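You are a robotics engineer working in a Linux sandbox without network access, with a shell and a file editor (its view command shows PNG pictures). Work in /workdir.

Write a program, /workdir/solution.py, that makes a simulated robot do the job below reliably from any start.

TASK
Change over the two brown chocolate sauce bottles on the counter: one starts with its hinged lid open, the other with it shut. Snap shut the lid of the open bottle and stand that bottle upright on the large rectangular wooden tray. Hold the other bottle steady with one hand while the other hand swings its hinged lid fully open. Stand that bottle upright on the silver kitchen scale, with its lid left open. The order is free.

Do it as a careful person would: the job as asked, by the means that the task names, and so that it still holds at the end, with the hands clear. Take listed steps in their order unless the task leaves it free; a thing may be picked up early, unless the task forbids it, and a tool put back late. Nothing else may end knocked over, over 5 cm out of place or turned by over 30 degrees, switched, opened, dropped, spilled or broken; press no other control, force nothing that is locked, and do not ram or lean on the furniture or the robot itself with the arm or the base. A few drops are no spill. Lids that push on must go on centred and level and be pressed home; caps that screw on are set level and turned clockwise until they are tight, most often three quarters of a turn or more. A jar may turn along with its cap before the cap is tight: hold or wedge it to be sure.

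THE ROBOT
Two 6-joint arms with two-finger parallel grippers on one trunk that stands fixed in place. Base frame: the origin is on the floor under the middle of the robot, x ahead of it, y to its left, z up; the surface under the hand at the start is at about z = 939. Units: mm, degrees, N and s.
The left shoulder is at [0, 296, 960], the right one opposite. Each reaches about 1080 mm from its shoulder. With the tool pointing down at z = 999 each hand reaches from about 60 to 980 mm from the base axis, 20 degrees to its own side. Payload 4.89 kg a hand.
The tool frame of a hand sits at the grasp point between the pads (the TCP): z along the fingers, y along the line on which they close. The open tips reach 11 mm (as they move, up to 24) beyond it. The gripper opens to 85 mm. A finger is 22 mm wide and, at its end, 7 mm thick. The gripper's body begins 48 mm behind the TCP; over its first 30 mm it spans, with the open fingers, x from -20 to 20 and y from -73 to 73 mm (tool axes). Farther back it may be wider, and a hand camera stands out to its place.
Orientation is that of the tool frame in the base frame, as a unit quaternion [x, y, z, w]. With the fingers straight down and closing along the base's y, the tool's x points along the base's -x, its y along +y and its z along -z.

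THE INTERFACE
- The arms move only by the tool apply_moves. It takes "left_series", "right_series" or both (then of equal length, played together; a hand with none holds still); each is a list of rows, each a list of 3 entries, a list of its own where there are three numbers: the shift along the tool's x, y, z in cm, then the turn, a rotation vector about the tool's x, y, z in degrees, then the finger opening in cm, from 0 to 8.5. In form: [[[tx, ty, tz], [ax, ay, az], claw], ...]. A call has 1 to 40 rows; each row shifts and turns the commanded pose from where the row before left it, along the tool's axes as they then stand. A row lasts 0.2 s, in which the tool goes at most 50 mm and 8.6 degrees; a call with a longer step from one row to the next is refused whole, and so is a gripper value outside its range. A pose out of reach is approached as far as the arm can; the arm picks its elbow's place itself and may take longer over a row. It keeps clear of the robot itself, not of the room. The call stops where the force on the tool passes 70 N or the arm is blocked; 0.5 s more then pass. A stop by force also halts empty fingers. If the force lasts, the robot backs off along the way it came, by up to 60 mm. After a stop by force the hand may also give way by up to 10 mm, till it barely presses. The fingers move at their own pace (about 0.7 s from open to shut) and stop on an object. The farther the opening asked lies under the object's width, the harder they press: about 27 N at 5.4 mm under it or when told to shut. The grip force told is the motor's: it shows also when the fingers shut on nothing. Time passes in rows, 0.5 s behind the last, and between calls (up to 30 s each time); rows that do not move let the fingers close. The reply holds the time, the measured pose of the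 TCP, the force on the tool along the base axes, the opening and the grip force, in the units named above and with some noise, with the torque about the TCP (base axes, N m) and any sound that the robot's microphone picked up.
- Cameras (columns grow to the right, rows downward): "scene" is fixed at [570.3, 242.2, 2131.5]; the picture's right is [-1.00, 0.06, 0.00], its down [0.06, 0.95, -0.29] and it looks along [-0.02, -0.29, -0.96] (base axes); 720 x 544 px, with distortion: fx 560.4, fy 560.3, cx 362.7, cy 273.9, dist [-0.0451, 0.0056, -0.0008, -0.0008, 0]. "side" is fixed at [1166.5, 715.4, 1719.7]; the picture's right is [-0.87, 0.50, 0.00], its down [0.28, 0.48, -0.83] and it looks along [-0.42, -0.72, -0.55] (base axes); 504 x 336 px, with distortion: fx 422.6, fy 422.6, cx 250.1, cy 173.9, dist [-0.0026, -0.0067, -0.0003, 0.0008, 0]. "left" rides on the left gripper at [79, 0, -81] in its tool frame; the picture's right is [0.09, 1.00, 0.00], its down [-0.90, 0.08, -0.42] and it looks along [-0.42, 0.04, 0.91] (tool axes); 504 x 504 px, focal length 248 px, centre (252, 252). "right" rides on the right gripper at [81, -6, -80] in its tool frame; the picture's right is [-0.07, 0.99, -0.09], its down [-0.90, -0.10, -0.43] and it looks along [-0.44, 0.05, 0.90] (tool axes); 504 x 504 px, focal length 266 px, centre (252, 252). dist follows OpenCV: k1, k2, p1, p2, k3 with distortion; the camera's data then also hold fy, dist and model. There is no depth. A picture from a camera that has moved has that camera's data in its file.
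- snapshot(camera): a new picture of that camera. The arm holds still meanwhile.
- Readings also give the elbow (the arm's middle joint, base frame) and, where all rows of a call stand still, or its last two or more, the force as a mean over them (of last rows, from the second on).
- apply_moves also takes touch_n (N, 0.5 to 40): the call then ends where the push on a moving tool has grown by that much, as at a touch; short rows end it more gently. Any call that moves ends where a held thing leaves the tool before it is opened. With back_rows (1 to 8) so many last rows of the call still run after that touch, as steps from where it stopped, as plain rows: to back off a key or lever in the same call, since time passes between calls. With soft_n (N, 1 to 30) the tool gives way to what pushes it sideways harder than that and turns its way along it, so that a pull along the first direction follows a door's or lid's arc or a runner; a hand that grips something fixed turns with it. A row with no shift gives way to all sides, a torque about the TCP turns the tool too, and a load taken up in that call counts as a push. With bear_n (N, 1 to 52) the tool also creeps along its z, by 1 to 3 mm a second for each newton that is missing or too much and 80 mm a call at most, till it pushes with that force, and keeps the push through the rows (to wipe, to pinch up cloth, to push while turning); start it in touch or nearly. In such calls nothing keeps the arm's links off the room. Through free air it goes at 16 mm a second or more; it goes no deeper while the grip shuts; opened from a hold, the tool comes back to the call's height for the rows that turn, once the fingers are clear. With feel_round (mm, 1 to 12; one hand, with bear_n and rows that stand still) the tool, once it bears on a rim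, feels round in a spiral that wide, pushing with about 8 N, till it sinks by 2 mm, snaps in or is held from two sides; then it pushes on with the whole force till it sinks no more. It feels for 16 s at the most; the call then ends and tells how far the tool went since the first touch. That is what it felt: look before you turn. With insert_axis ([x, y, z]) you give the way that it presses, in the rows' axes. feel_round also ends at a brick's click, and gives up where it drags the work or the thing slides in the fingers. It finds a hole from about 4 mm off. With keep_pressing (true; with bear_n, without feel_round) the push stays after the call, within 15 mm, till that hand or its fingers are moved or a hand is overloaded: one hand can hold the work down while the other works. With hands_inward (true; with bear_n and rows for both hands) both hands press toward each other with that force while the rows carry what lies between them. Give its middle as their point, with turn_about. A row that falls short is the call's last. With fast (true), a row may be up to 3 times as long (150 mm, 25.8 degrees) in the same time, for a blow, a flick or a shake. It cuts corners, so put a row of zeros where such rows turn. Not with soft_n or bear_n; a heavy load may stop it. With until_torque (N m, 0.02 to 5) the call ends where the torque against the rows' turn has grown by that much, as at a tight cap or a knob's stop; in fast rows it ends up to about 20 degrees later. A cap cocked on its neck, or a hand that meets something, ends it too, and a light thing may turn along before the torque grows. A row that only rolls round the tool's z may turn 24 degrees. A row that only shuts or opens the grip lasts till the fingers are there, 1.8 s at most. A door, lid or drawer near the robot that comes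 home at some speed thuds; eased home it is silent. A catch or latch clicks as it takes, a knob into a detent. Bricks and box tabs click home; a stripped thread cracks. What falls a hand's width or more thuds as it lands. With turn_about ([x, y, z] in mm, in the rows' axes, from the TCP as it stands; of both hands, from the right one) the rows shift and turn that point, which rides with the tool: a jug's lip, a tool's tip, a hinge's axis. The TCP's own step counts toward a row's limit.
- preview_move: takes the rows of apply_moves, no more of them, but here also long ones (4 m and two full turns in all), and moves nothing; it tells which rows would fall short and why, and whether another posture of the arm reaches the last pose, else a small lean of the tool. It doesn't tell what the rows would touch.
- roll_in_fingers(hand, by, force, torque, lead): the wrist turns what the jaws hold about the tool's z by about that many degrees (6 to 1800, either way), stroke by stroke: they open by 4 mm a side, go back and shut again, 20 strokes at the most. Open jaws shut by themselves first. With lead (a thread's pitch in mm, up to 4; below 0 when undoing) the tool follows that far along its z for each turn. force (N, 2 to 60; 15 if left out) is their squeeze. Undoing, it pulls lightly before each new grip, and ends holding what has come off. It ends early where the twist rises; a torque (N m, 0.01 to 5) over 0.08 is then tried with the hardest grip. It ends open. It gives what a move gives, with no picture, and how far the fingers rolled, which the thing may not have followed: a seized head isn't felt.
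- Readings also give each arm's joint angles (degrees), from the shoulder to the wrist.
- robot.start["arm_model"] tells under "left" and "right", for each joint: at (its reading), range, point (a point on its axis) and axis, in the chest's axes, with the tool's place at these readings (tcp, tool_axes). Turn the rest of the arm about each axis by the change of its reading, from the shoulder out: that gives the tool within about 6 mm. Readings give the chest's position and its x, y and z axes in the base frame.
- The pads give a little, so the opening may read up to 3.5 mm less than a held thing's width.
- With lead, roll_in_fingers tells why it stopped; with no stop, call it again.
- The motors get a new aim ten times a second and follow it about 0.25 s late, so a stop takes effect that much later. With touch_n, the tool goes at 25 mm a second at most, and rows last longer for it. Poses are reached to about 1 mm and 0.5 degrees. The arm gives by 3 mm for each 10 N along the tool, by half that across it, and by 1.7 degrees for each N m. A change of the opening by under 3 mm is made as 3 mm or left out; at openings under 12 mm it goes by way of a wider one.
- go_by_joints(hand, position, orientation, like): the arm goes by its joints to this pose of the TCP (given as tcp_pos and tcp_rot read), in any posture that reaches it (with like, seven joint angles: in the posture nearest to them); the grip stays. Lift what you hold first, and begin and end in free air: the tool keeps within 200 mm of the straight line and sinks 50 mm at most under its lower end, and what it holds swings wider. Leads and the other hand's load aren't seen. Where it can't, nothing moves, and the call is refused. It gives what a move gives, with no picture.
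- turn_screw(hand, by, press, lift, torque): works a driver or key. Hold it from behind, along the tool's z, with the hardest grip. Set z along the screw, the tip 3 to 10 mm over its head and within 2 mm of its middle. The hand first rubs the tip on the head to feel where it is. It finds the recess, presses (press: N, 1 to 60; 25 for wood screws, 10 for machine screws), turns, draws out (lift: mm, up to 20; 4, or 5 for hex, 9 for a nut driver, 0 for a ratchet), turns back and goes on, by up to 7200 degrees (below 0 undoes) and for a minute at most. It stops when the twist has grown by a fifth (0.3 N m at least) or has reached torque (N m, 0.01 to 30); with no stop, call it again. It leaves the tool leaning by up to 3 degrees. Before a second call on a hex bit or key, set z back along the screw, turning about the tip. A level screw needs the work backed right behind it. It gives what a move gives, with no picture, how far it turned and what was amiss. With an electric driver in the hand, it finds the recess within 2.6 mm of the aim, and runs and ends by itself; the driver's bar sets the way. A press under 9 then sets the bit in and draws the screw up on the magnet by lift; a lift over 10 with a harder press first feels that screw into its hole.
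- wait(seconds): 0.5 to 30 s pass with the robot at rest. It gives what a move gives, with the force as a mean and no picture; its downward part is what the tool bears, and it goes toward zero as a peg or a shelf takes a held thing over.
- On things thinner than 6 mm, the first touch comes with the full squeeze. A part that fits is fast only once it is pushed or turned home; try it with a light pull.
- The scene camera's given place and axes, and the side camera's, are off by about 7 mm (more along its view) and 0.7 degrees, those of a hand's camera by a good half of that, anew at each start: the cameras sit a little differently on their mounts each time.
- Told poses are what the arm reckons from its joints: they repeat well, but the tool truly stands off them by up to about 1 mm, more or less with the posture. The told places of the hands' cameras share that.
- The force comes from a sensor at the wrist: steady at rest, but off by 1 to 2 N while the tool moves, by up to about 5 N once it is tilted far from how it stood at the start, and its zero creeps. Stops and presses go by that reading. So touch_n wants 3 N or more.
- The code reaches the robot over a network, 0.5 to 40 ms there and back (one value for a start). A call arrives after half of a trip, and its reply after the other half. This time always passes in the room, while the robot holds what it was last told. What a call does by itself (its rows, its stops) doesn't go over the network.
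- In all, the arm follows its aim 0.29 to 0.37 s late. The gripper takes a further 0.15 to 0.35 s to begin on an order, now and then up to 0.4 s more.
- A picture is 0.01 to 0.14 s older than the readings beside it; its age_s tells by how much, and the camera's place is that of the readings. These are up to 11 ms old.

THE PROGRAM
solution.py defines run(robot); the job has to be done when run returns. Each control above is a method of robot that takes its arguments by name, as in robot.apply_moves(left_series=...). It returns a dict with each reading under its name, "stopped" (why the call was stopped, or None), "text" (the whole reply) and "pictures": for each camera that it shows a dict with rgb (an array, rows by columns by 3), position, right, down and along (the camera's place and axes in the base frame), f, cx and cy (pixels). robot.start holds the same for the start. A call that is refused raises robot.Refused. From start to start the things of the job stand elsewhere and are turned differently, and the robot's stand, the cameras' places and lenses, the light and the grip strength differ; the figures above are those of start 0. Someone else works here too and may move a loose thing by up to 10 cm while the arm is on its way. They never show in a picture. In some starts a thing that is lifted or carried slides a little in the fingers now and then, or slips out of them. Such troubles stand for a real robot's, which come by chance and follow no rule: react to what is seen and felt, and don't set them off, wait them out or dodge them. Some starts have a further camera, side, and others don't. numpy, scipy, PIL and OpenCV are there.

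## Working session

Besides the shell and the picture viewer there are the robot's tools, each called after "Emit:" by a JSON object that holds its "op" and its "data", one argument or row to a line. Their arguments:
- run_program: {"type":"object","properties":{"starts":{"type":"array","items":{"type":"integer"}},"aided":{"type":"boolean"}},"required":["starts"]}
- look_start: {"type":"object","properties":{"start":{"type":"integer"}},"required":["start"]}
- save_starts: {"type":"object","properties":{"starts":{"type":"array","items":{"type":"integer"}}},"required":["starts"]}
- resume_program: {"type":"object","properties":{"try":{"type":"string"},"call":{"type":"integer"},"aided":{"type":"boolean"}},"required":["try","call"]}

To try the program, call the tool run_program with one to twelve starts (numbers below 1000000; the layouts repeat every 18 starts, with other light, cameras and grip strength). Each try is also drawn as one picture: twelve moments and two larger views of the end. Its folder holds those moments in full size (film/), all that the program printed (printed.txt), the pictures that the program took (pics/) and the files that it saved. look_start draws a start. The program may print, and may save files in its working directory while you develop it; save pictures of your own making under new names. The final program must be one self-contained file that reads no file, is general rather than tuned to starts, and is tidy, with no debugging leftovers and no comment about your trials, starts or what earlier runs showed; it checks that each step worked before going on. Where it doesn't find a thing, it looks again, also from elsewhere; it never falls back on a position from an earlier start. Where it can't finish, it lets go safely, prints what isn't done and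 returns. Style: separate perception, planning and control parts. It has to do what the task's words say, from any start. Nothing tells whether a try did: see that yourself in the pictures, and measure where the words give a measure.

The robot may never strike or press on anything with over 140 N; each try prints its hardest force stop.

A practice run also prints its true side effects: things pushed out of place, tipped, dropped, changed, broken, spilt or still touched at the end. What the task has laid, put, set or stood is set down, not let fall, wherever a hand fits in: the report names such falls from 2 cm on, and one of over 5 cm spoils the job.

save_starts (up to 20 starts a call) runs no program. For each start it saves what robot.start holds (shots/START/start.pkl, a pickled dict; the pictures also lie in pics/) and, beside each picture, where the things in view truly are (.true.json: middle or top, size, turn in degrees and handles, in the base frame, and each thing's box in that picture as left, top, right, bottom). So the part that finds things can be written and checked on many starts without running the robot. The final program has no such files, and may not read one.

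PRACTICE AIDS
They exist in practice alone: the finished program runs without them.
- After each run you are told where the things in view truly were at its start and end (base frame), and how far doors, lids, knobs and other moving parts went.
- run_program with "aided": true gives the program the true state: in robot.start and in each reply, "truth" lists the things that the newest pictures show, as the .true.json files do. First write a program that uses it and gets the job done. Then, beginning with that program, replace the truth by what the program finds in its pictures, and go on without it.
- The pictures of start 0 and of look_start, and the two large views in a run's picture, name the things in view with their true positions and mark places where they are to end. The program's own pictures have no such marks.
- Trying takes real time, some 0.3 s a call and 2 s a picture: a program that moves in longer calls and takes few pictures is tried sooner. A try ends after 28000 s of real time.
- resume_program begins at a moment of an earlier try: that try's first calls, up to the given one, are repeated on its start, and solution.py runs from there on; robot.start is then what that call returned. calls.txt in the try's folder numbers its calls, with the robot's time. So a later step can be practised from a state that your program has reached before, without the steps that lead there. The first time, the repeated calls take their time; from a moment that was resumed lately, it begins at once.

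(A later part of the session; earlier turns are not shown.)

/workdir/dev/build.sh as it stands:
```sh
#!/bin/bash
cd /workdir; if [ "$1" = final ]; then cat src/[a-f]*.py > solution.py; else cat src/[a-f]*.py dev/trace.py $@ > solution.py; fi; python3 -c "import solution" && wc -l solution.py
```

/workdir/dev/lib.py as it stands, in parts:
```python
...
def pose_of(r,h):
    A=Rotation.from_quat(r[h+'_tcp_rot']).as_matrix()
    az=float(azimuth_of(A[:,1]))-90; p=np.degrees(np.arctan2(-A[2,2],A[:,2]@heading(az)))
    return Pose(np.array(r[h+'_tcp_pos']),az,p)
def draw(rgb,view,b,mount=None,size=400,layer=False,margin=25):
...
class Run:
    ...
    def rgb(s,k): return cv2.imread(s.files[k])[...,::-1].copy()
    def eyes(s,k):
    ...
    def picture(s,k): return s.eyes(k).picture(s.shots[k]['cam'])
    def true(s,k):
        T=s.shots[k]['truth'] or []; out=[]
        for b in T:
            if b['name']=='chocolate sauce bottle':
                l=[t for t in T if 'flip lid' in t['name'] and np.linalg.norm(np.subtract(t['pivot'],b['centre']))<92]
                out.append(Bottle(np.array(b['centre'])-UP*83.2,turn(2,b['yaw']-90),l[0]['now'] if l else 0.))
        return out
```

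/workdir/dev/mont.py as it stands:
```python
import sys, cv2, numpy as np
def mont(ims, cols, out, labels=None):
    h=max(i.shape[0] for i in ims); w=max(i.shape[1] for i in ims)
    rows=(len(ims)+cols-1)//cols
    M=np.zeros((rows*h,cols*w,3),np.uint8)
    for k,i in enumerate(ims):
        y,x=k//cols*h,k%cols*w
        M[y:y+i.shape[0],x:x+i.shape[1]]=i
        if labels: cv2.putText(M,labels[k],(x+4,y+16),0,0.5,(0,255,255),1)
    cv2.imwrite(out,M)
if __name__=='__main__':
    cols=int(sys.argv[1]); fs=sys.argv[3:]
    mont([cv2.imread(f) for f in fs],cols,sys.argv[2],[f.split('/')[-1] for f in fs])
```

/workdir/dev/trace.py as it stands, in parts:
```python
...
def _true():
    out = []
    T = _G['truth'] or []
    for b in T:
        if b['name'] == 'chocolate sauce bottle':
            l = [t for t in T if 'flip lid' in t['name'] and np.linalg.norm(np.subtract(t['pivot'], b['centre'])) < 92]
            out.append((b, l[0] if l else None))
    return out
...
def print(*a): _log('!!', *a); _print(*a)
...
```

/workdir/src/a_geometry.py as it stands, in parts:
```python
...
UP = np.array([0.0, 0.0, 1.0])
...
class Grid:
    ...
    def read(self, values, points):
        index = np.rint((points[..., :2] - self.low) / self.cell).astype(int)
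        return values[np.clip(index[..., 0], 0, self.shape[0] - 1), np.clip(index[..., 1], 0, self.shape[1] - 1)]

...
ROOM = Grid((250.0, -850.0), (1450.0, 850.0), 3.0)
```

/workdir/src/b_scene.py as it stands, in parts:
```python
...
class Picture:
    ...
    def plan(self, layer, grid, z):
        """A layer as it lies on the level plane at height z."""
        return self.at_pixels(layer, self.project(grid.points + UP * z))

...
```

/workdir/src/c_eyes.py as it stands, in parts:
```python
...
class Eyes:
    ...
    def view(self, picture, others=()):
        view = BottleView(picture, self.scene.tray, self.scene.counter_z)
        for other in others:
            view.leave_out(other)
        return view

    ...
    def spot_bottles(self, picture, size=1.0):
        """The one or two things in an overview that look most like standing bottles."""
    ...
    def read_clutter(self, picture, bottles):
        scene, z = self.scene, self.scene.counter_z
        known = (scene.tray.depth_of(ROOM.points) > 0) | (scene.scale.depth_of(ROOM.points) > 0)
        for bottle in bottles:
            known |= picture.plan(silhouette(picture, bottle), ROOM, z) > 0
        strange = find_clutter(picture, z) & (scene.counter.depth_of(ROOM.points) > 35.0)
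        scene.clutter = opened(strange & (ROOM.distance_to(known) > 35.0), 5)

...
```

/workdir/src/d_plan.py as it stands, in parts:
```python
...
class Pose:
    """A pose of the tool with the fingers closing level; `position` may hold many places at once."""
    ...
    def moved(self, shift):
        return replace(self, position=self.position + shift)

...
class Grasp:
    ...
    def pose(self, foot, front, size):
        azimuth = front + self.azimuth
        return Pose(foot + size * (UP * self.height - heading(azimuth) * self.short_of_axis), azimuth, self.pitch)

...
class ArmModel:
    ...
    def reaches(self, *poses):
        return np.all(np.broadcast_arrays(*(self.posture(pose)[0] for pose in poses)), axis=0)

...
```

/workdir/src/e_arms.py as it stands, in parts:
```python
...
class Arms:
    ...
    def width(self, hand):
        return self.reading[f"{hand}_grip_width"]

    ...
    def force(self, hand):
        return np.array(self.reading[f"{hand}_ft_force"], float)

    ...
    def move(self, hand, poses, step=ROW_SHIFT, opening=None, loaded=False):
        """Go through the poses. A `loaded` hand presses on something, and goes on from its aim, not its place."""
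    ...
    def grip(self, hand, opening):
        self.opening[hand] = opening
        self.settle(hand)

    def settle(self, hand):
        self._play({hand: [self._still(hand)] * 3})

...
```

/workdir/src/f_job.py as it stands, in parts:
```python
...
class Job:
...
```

View /workdir/runs/013_start17/film.png

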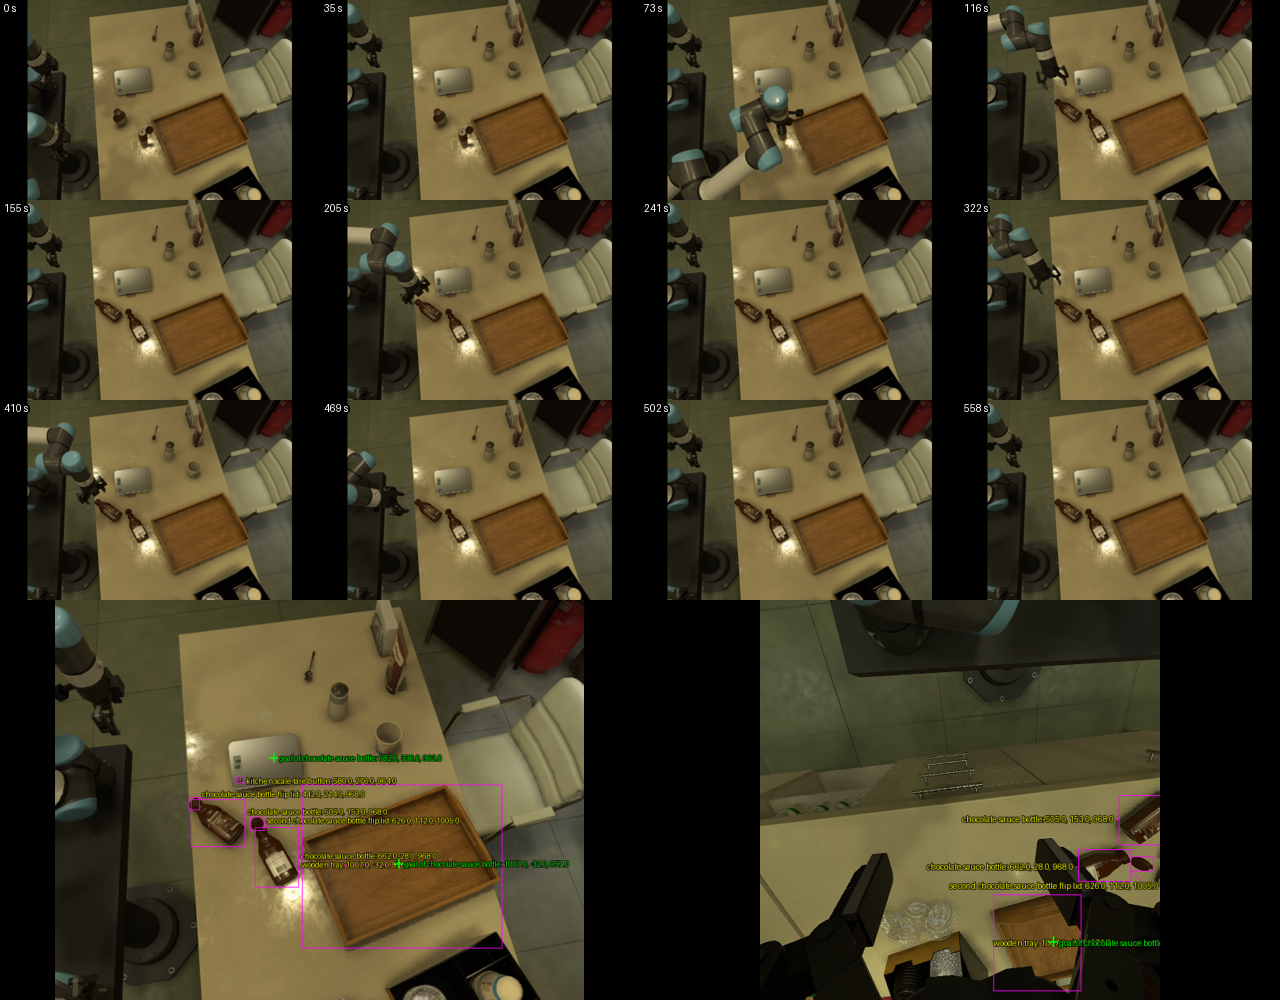

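```bash
cd /workdir && grep -E "^   #3[27] " runs/013_start17/log.txt | cut -c60-520; sed -n '1,45p' runs/013_start17/log.txt | grep -E "study|spot" | cut -c1-200; sed -n 28,34p runs/013_start17/calls.txt | cut -c1-200; for s in 2 9; do grep -m1 -B14 "no longer stands" runs/009_start$s/log.txt | cut -c1-150 | grep -v " l \[3[23]"; done; cat > dev/tclut.py <<'E'
exec(open('/workdir/dev/lib.py').read())
ims=[];lab=[]
for d in sorted(sum((glob.glob(f'/workdir/runs/{a}') for a in sys.argv[1:]),[])):
    r=Run(d); k=[k for k,s in enumerate(r.shots) if s['step']=='look_over'][0]
    e=r.eyes(k+1); p=r.picture(k); B=r.true(k) or e.spot_bottles(p); e.read_clutter(p,B)
    im=p.plan(r.rgb(k)[...,::-1],ROOM,e.scene.counter_z).astype(np.uint8)
    cs,_=cv2.findContours(np.uint8(e.scene.clutter),cv2.RETR_LIST,cv2.CHAIN_APPROX_NONE); cv2.drawContours(im,cs,-1,(0,0,255),1)
    ims.append(im[30:330,60:500]); lab.append(r.name)
mont(ims,4,'v/a.png',lab)
E
rm -f v/a.png; python3 dev/tclut.py '013_*' '012_*'
```

```text
.7 g34.4 right hand out of reach, approached as far as the arm can: row 9 (row 9: joint 3 at its end (1 is at the shoulder); short by 14.0 mm and 0.0 degrees)
9 g0.0 right hand out of reach, approached as far as the arm can: row 31 (row 31: joint 3 at its end (1 is at the shoulder); short by 4.0 mm and 8.0 degrees)
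   spot_bottles -> [B([575.  78. 939.] f145 l107 s1.000 ERR[-3.   1.  -5.8] top-5.7 yaw-161 tilt0 truelid-0.0), B([787.   7. 951.] f6 l6 s1.000 ERR[94.  46.   6.2] top6.3 yaw-177 tilt0 truelid150.0)] 
   study -> B([578.6  78.5 941.5] f-56 l0 s1.002 ERR[ 0.6  1.5 -3.1] top-2.9 yaw-2 tilt0 truelid-0.0) 0.7s
   study -> B([691.9 -39.2 942.4] f-177 l150 s1.006 ERR[-1.1 -0.2 -2. ] top-1.4 yaw0 tilt0 truelid150.0) 1.0s
   spot_bottles -> [B([575.  78. 939.] f145 l107 s1.000 ERR[-3.   1.  -5.8] top-5.7 yaw-161 tilt0 truelid-0.0), B([787.   7. 951.] f6 l6 s1.000 ERR[94.  46.   6.2] top6.3 yaw-177 tilt0 truelid150.0)] 
   spot_bottles -> [B([575.  76. 939.] f145 l111 s1.000 ERR[-3.  -1.  -5.8] top-5.7 yaw-161 tilt0 truelid-0.0), B([787.   5. 951.] f-169 l144 s1.000 ERR[94.  44.   6.2] top6.3 yaw8 tilt0 truelid150.0)
   spot_bottles -> [B([578.   78.  941.9] f151 l107 s1.006 ERR[ 0.   1.  -2.4] top-1.8 yaw-155 tilt0 truelid-0.0), B([790.    8.  953.9] f-174 l148 s1.006 ERR[97.  47.   9.6] top10.2 yaw3 tilt0 trueli
28 61.3 s snapshot
29 64.3 s apply_moves
30 66.6 s apply_moves
31 67.8 s apply_moves
32 73.4 s apply_moves
33 75.0 s apply_moves
34 83.4 s apply_moves
== locate shut
   #19 t45.8 r [634.2, -287.6, 1199.8] F[0.4, -0.6, 0.2] w85.1 g0.1 
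   #20 snap8 right [([696, -302, 1030], 113, 0, 141.3), ([567, -208, 1030], 104, 0, -0.0)]
   #21 t48.3 r [675.2, -318, 1199.1] F[-0.3, 1.2, 0.4] w85.1 g0.0 
   #22 snap9 right [([696, -302, 1030], 113, 0, 141.3), ([567, -208, 1030], 104, 0, -0.0)]
   find_near -> B([ 696.4 -302.1  949.8] f22 l140 s0.992 ERR[ 0.4 -0.1  2.4] top1.8 yaw-1 tilt0 truelid141.3) 0.3s
   #23 t51.6 r [329.9, -330.6, 1279.4] F[1.3, 0.3, 0.5] w85.1 g0.0 
   plan_setdown -> [right, [1051.  -154.   960.6], 20.00] 1.0s
   plan_work -> Plan([ 600.  -390.   948.6] f-45 right 90.0 mover right (0, 90.0)) 0.8s
== take right shut
   #24 t56.4 r [696.4, -303.3, 1174.4] F[0.5, -0.4, 1.3] w65.9 g0.0 
   #25 snap10 right [([696, -302, 1030], 113, 0, 141.3), ([567, -208, 1030], 104, 0, -0.0)]
   find_near -> B([ 697.  -302.6  950. ] f6 l124 s0.992 ERR[ 1.  -0.6  2.6] top2.0 yaw-17 tilt0 truelid141.3) 0.1s
!! Looking again, because the bottle no longer stands as it did.
== locate shut
   #19 t47.2 r [679.7, -152.1, 1190] F[-1.8, -1.2, 1.3] w85.3 g0.1 
   #20 snap8 right [([743, -156, 1020], -102, 0, 150.0), ([666, -105, 1020], 87, 0, 20.7)]
   #21 t49.7 r [724.6, -174.8, 1189.6] F[-0.5, -0.2, -0.1] w85.3 g0.1 
   #22 snap9 right [([743, -156, 1020], -102, 0, 150.0), ([666, -105, 1020], 87, 0, 20.7)]
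   find_near -> B([ 742.9 -155.6  939.8] f167 l148 s0.982 ERR[-0.1  0.4  1.5] top0.1 yaw-1 tilt0 truelid150.0) 0.3s
   #23 t53.3 r [329.1, -327.6, 1268.9] F[-0.1, -0.3, -0.1] w85.3 g0.1 
   plan_setdown -> [right, [1047.  -202.   951.9], 40.00] 0.8s
   plan_work -> Plan([ 645.  -255.   939.9] f-45 right 90.0 mover right (0, 90.0)) 0.6s
== take right shut
   #24 t60.0 r [742.9, -155, 1161.4] F[0.2, -0.6, 0.6] w66.4 g0.0 
   #25 snap10 right [([743, -156, 1020], -102, 0, 150.0), ([666, -105, 1020], 87, 0, 20.7)]
   find_near -> B([ 743.8 -156.2  939.7] f-8 l-23 s0.982 ERR[ 0.8 -0.2  1.5] top0.1 yaw-176 tilt0 truelid150.0) 0.1s
!! Looking again, because the bottle no longer stands as it did.
```

View /workdir/v/a.png

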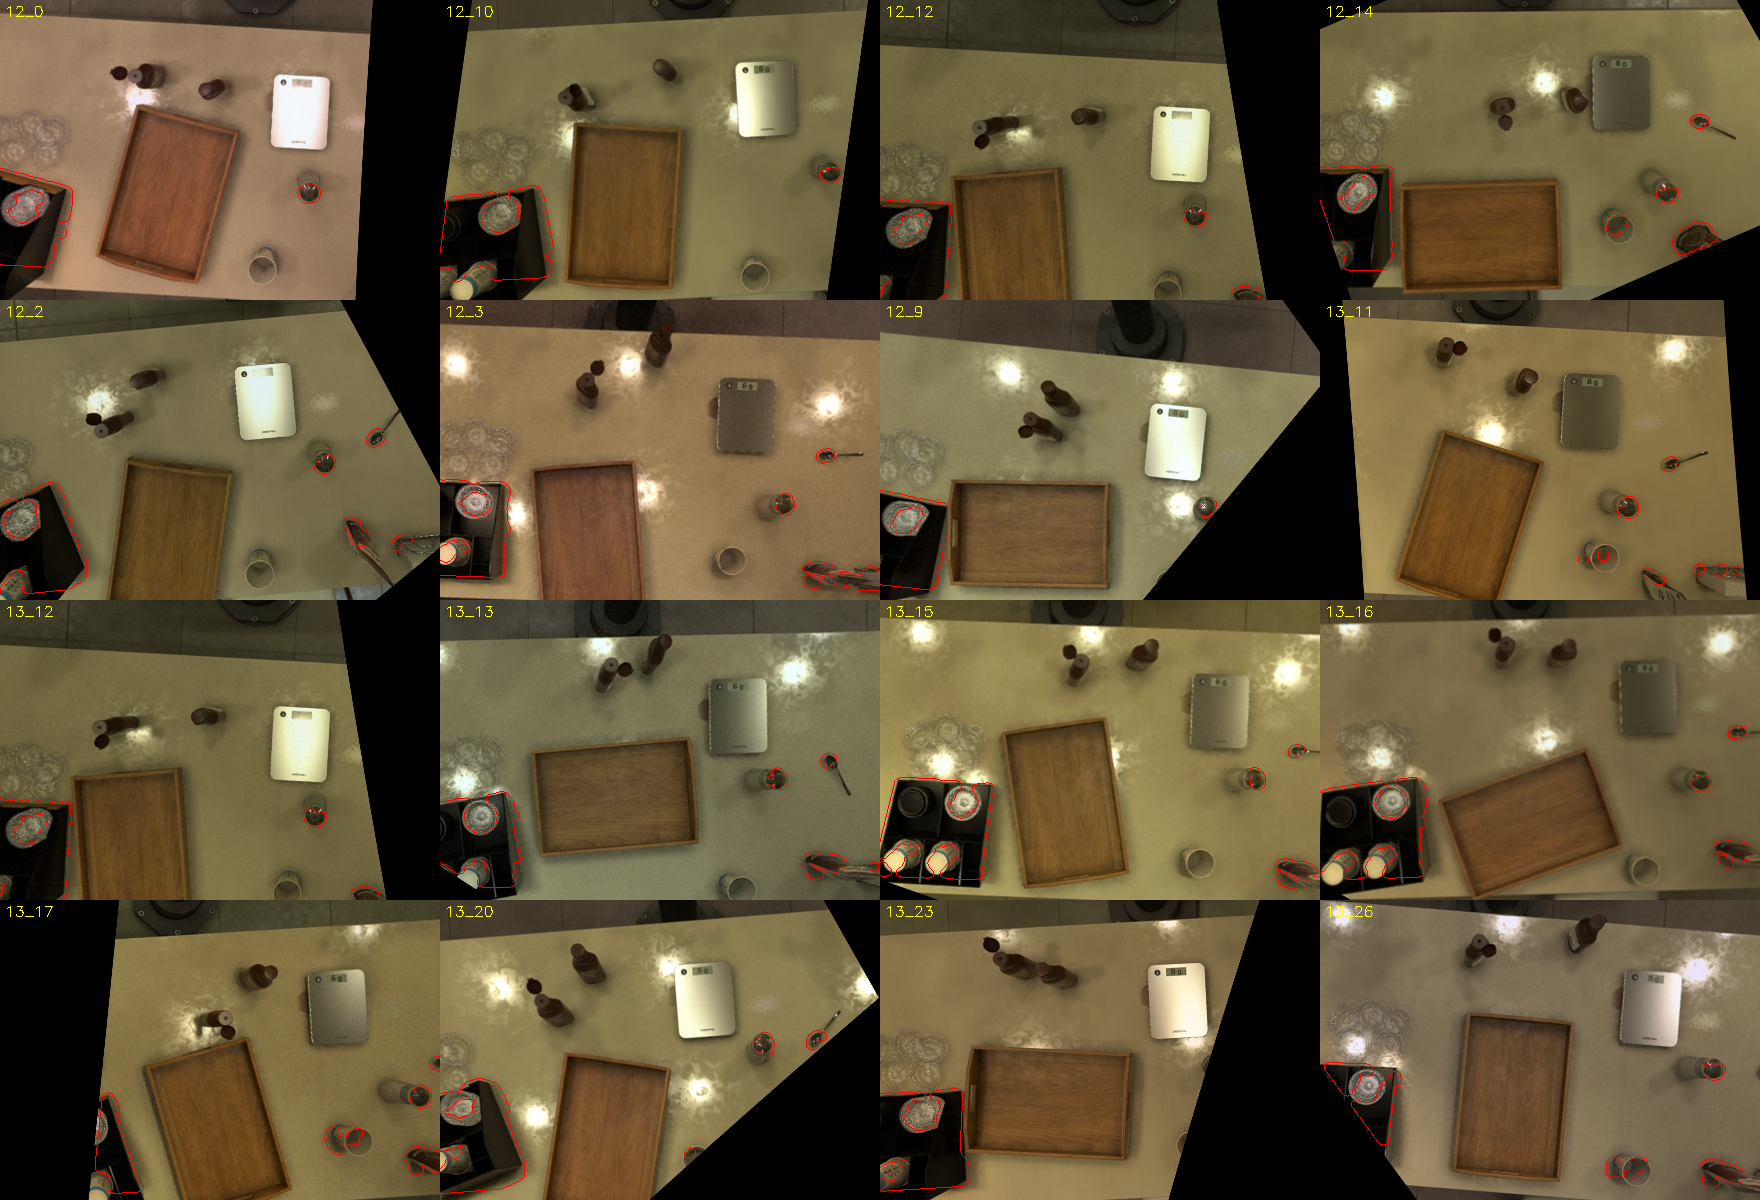

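```bash
cd /workdir && python3 - <<'E'
import re,glob
# force right after each cap release, relative to the force after the retreat
for d in sorted(glob.glob('runs/009*')+glob.glob('runs/01[23]*')):
    L=[l for l in open(d+'/log.txt') if re.match(r'   #\d+ t',l)]
    out=[]
    for a,b,c in zip(L,L[1:],L[2:]):
        w=[float(re.search(r' w([\d.]+)',x)[1]) for x in (a,b,c)]
        if 30<w[0]<50 and w[1]>60:
            F=[eval(re.search(r'F(\[.*?\])',x)[1]) for x in (a,b,c)]
            dz=F[1][2]-F[2][2]
            if abs(dz)>1.3: print(d,a[:90].strip(),'|',b[:90].strip(),'|',c[:90].strip())
            out.append(f"{w[0]}")
    print(d[5:],' '.join(out))
E
python3 - <<'E'
exec(open('/workdir/dev/lib.py').read())
r=Run('13_17')
for k in (11,12,13,14): print(k,r.shots[k]['n'],r.shots[k]['read']['right_tcp_pos'],r.shots[k]['read']['right_joint angles'],round(pose_of(r.shots[k]['read'],'right').azimuth))
m=r.models['right']; print(m.limits, m.upper_arm,m.forearm,m.tool_length,m.wrist_link)
for z in (1114,1170,1200,1220,1240,1254): print(z,m.reaches(Pose(np.array([693,-37,z]),183.)),m.reaches(Pose(np.array([702,-26,z]),183.)))
E
```

```text
009_start0 37.6 45.6 37.9 46.0
009_start1 37.6 45.6 37.6 45.6
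runs/009_start2 #156 t362.4 l [630.2, 314.8, 1119.1] F[0.1, 0.4, -1.2] w37.7 g32.0 stopped in row 7 (le | #157 t364.2 l [630.3, 314.8, 1119.1] F[0, -0.1, 0.9] w65.5 g0.1 | #158 t365.7 l [629.9, 314.7, 1173.8] F[0.1, 0, -0.5] w65.5 g0.1
009_start2 37.7 45.5 37.7 37.7 45.5 37.7 45.9
009_start3 37.5
009_start4 37.6 45.6
009_start5 45.6 37.6 45.6
009_start6 37.6 45.5 37.6 45.5
runs/009_start8 #105 t239.8 l [535.6, 321.3, 1050.5] F[2, -0.3, -2.1] w45.5 g40.7 | #106 t241.6 l [535.2, 321.3, 1051] F[0.9, -0.2, 3.5] w85.1 g0.0 | #107 t243.1 l [491.9, 328.8, 1089.5] F[2.9, -0.2, 0.7] w85.1 g0.0
runs/009_start8 #160 t349.8 l [538.5, 321.6, 1050.6] F[2.4, -0.2, -1.7] w45.5 g40.3 | #161 t351.9 l [538.5, 320.8, 1051.2] F[1.2, 0.1, 3.6] w84.9 g0.0 | #162 t353.3 l [495, 329.3, 1089.6] F[3, 0.1, 0.7] w84.9 g0.2
009_start8 37.5 45.5 45.5 37.5 45.5 45.5
runs/009_start9 #66 t173.7 r [644.8, -74.8, 1110.4] F[1, -0.4, -1.3] w37.7 g40.6 stopped in row 7 (righ | #67 t175.5 r [645, -74.8, 1109.4] F[0.8, 0.3, -2.2] w66.4 g0.2 | #68 t177.0 r [645, -74.9, 1165.3] F[0.2, 0.3, 0.4] w66.8 g0.0
runs/009_start9 #117 t284.0 l [625.5, 242.8, 1041.2] F[-0.1, -1, -3.2] w45.6 g39.8 | #118 t285.9 l [625, 243.2, 1041.8] F[-1.8, -0.2, 1.7] w84.8 g0.1 | #119 t287.3 l [583.7, 257.8, 1080.9] F[0.1, -1.2, -0.1] w84.8 g0.0
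009_start9 37.7 45.6 45.6 45.6
012_start0 37.6 45.6 37.2 45.6 45.6 45.6 45.6 45.6
012_start10 37.6 45.6 37.6 45.6 46.0 45.6 45.6
012_start12 37.2 45.5 37.7 45.5 45.5 45.5 45.5 45.5 45.5 45.5 45.5
012_start14 37.7 45.6 37.7 45.6
runs/012_start2 #44 t128.6 r [1022.3, -162.6, 1045.4] F[-0.1, -0.5, -0.8] w45.5 g31.1 stopped in row 8 | #45 t130.5 r [1022.3, -162.6, 1045.4] F[-0.5, -0.4, 1.1] w85.1 g0.0 | #46 t132.2 r [967.6, -172.5, 1095.1] F[0.2, 0.2, -0.3] w85.1 g0.1
runs/012_start2 #62 t168.9 r [570.3, -195.5, 1116.8] F[0.1, 0.4, -1.2] w37.7 g32.2 stopped in row 6 (ri | #63 t170.5 r [570.3, -195.5, 1116.8] F[0.4, 0.3, 1.6] w65.5 g0.1 | #64 t172.0 r [569.8, -195.6, 1171.2] F[0.7, 0.3, 0.1] w65.5 g0.0
012_start2 37.7 45.5 37.7 45.5 45.5
012_start3 37.5 45.6 37.5 45.6
012_start9 37.7 37.7 45.6 37.7 45.6
013_start11 37.7 45.2 45.5 37.7 45.5 45.5 45.5
013_start12 37.2 45.5 37.2 45.5
runs/013_start13 #80 t181.9 l [570.4, -44.6, 1119.5] F[1, -0.2, -2.9] w37.2 g37.9 stopped in row 4 (left | #81 t183.5 l [570.4, -44.6, 1118.4] F[0.6, -0.1, -2.8] w66.4 g0.1 | #82 t184.9 l [570.3, -44.6, 1174.2] F[0.8, -0.1, -0.6] w66.9 g0.1
013_start13 37.6 37.2 45.5 37.2 45.5 45.5
013_start15 37.6 45.6 37.6 45.6 45.6
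013_start16 37.6 45.6 37.6 45.6
013_start17 37.7
013_start20 37.7 45.6 37.7 45.6
runs/013_start23 #94 t215.8 r [570.1, -134.9, 1111.9] F[0.4, 0.7, -2] w37.6 g26.1 stopped in row 5 (righ | #95 t217.5 r [570.1, -134.9, 1111.8] F[-0.1, 0.9, 1.1] w66.1 g0.0 | #96 t219.1 r [569.8, -135.1, 1166.9] F[0, 0.5, -0.7] w66.1 g0.1
013_start23 37.6 37.6 45.5 37.6 45.5
013_start26 37.4 45.6 45.6 37.1 45.6
11 25 [330.1, -330.2, 1272.3] [-9.4, -27.6, 0.0, 90.6, 62.9, 90.3, -9.6] 0
12 28 [693.7, -38.4, 1169.7] [20.8, 36.3, 0.0, 37.5, 73.7, 90.4, -161.3] -178
13 39 [337.9, -329.0, 1264.4] [-9.0, -27.1, 0.0, 91.7, 64.6, 90.1, -9.4] 0
14 41 [337.8, -328.9, 1264.3] [-8.9, -27.1, 0.0, 91.7, 64.6, 90.2, -9.2] 0
[[-170.  170.]
 [ -95.  112.]
 [   2.  164.]
 [ -66.  273.]
 [-170.  170.]
 [-175.  175.]] 424.9918046675329 392.12062095103585 242.07379999095218 100.01695399145956
1114 True True
1170 True True
1200 True True
1220 True False
1240 False False
1254 False False
```

```bash
cd /workdir && cat > dev/x3.py <<'E'

def _x(robot):
    job = Job(robot); arms = job.arms; arms.opening['left'] = 0
    def say(t): _print(t, arms.reading['time'], arms.force('left'), arms.reading['left_torque'], arms.width('left'), [(b['centre'], b['tilt'], l and l['now']) for b, l in _true()][-1:])
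    job.eyes.picture('left'); say('start')
    arms.grip('left', 66.0); job.eyes.picture('left'); say('open')
    arms.settle('left'); job.eyes.picture('left'); say('wait')
    arms.settle('left'); say('wait')
    for i in range(4):
        arms.move('left', [arms.pose('left').moved(UP * 4)], 2); job.eyes.picture('left'); say('up')
_run = _x
E
dev/build.sh dev/x3.py; python3 - <<'E'
exec(open('/workdir/dev/lib.py').read())
ims=[]
for n in ('13_17','13_23','12_12'):
    r=Run(n); e=r.eyes(1); p=r.picture(0); v=e.view(p); b=min(r.true(0),key=lambda b:b.foot[1])
    ims+=[draw(r.rgb(0),v,b,size=300,margin=60),draw(r.rgb(0),v,b,size=300,layer=True,margin=60)]
mont(ims,6,'v/a.png',['']*6)
E
```

```text
1596 solution.py
```

Emit:
{"op": "resume_program", "data": {
  "try": "runs/013_start13",
  "call": 80,
  "aided": true
}}

```text
start 13: the program ran to its end; ended at 191 s after 14 calls; force stops 0; side effects: syrup bottle is still touched; syrup bottle does not stay where it was left; picture: runs/014_start13/film.png
truly, at the start (base frame, mm): second chocolate sauce bottle flip lid middle [600.0, -139.0, 1119.0], turned to 150.0 degrees (shut 0.0, open 150.0); chocolate sauce bottle middle [584.0, -173.0, 1028.0], turned -26.0 degrees; wooden tray middle [926.0, -145.0, 976.0], turned 95.0 degrees; chocolate sauce bottle middle [529.0, -41.0, 1028.0], turned -9.0 degrees; chocolate sauce bottle flip lid middle [530.0, -39.0, 1124.0], turned to 24.0 degrees (shut 0.0, open 150.0); kitchen scale pan top [706.0, 220.0, 963.0], turned -89.0 degrees; kitchen scale tare button middle [603.0, 162.0, 964.0], slid to -0.0 (shut 0.0, open 2.0)
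truly, at the end (base frame, mm): second chocolate sauce bottle flip lid middle [927.0, -153.0, 1125.0], turned to -0.0 degrees (shut 0.0, open 150.0); chocolate sauce bottle middle [927.0, -152.0, 1037.0], turned 18.0 degrees; wooden tray middle [926.0, -145.0, 976.0], turned 95.0 degrees; chocolate sauce bottle middle [592.0, -68.0, 1045.0], turned -53.0 degrees; chocolate sauce bottle flip lid middle [578.0, -51.0, 1133.0], turned to 8.6 degrees (shut 0.0, open 150.0); kitchen scale pan top [706.0, 220.0, 963.0], turned -89.0 degrees; kitchen scale tare button middle [603.0, 162.0, 964.0], slid to -0.0 (shut 0.0, open 2.0); kitchen scale middle [688.0, 219.0, 954.0], turned -89.0 degrees
truly, parts that move: second chocolate sauce bottle flip lid turns from 0 (shut) to 150 (open) degrees: 150 at the start, -0 to 150 on the way, -0 at the end; chocolate sauce bottle flip lid turns from 0 (shut) to 150 (open) degrees: 24 at the start, 8.6 to 24 on the way, 8.6 at the end; kitchen scale tare button slides from 0 (shut) to 2 (open) mm: -0 at the start, -0 to -0 on the way, -0 at the end; top counter chest drawer slides from 0 (shut) to 475 (open) mm: 0 at the start, 0 to 0 on the way, 0 at the end
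start 181.9 [ 1.  -0.2 -2.9] [0.0, 0.11, 0.0] 37.2 [([570.0, -45.0, 1029.0], 0, 8.6)]
open 183.8 [ 0.4  0.1 -2.5] [0.07, 0.1, 0.01] 66.4 [([586.0, -61.0, 1031.0], 7, 8.6)]
wait 185.0 [ 0.6  0.3 -2.9] [0.04, 0.14, 0.0] 66.4 [([586.0, -61.0, 1031.0], 7, 8.6)]
wait 186.2 [ 0.8  0.  -2.9] [0.07, 0.17, 0.0] 66.4 [([586.0, -61.0, 1031.0], 7, 8.6)]
up 187.4 [ 0.4 -0.1 -3.9] [0.1, 0.13, 0.01] 66.4 [([591.0, -67.0, 1034.0], 13, 8.6)]
up 188.7 [ 0.8 -0.2 -4.3] [0.1, 0.19, 0.0] 66.4 [([593.0, -68.0, 1037.0], 14, 8.6)]
up 189.9 [ 0.7  0.1 -4.5] [0.07, 0.16, 0.02] 66.4 [([593.0, -68.0, 1041.0], 15, 8.6)]
up 191.1 [ 0.8 -0.1 -4.6] [0.09, 0.18, 0.0] 66.4 [([592.0, -68.0, 1045.0], 14, 8.6)]
```

View /workdir/v/a.png

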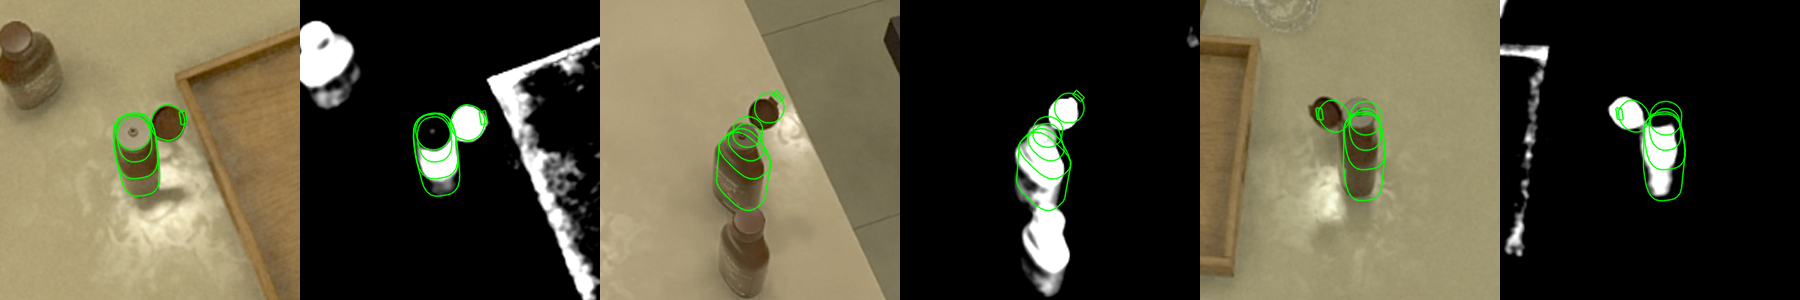

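```bash
cd /workdir && ls runs/014_start13/pics | head -20 | tr '\n' ' '; python3 - <<'E'
exec(open('/workdir/dev/lib.py').read())
fs=sorted(glob.glob('runs/014_start13/pics/*left.png'))[-7:]
ims=[]
for f in (fs[0],fs[1],fs[5]):
    im=cv2.imread(f); im=(255*(im/255.)**0.45).astype(np.uint8); ims.append(cv2.resize(im[150:450,110:410],None,fx=2,fy=2,interpolation=cv2.INTER_CUBIC))
mont(ims,3,'v/a.png',['held','open','up'])
E
```

```text
105_left.json 105_left.png 107_left.json 107_left.png 109_left.json 109_left.png 112_left.json 112_left.png 114_left.json 114_left.png 116_left.json 116_left.png 118_left.json 118_left.png 
```

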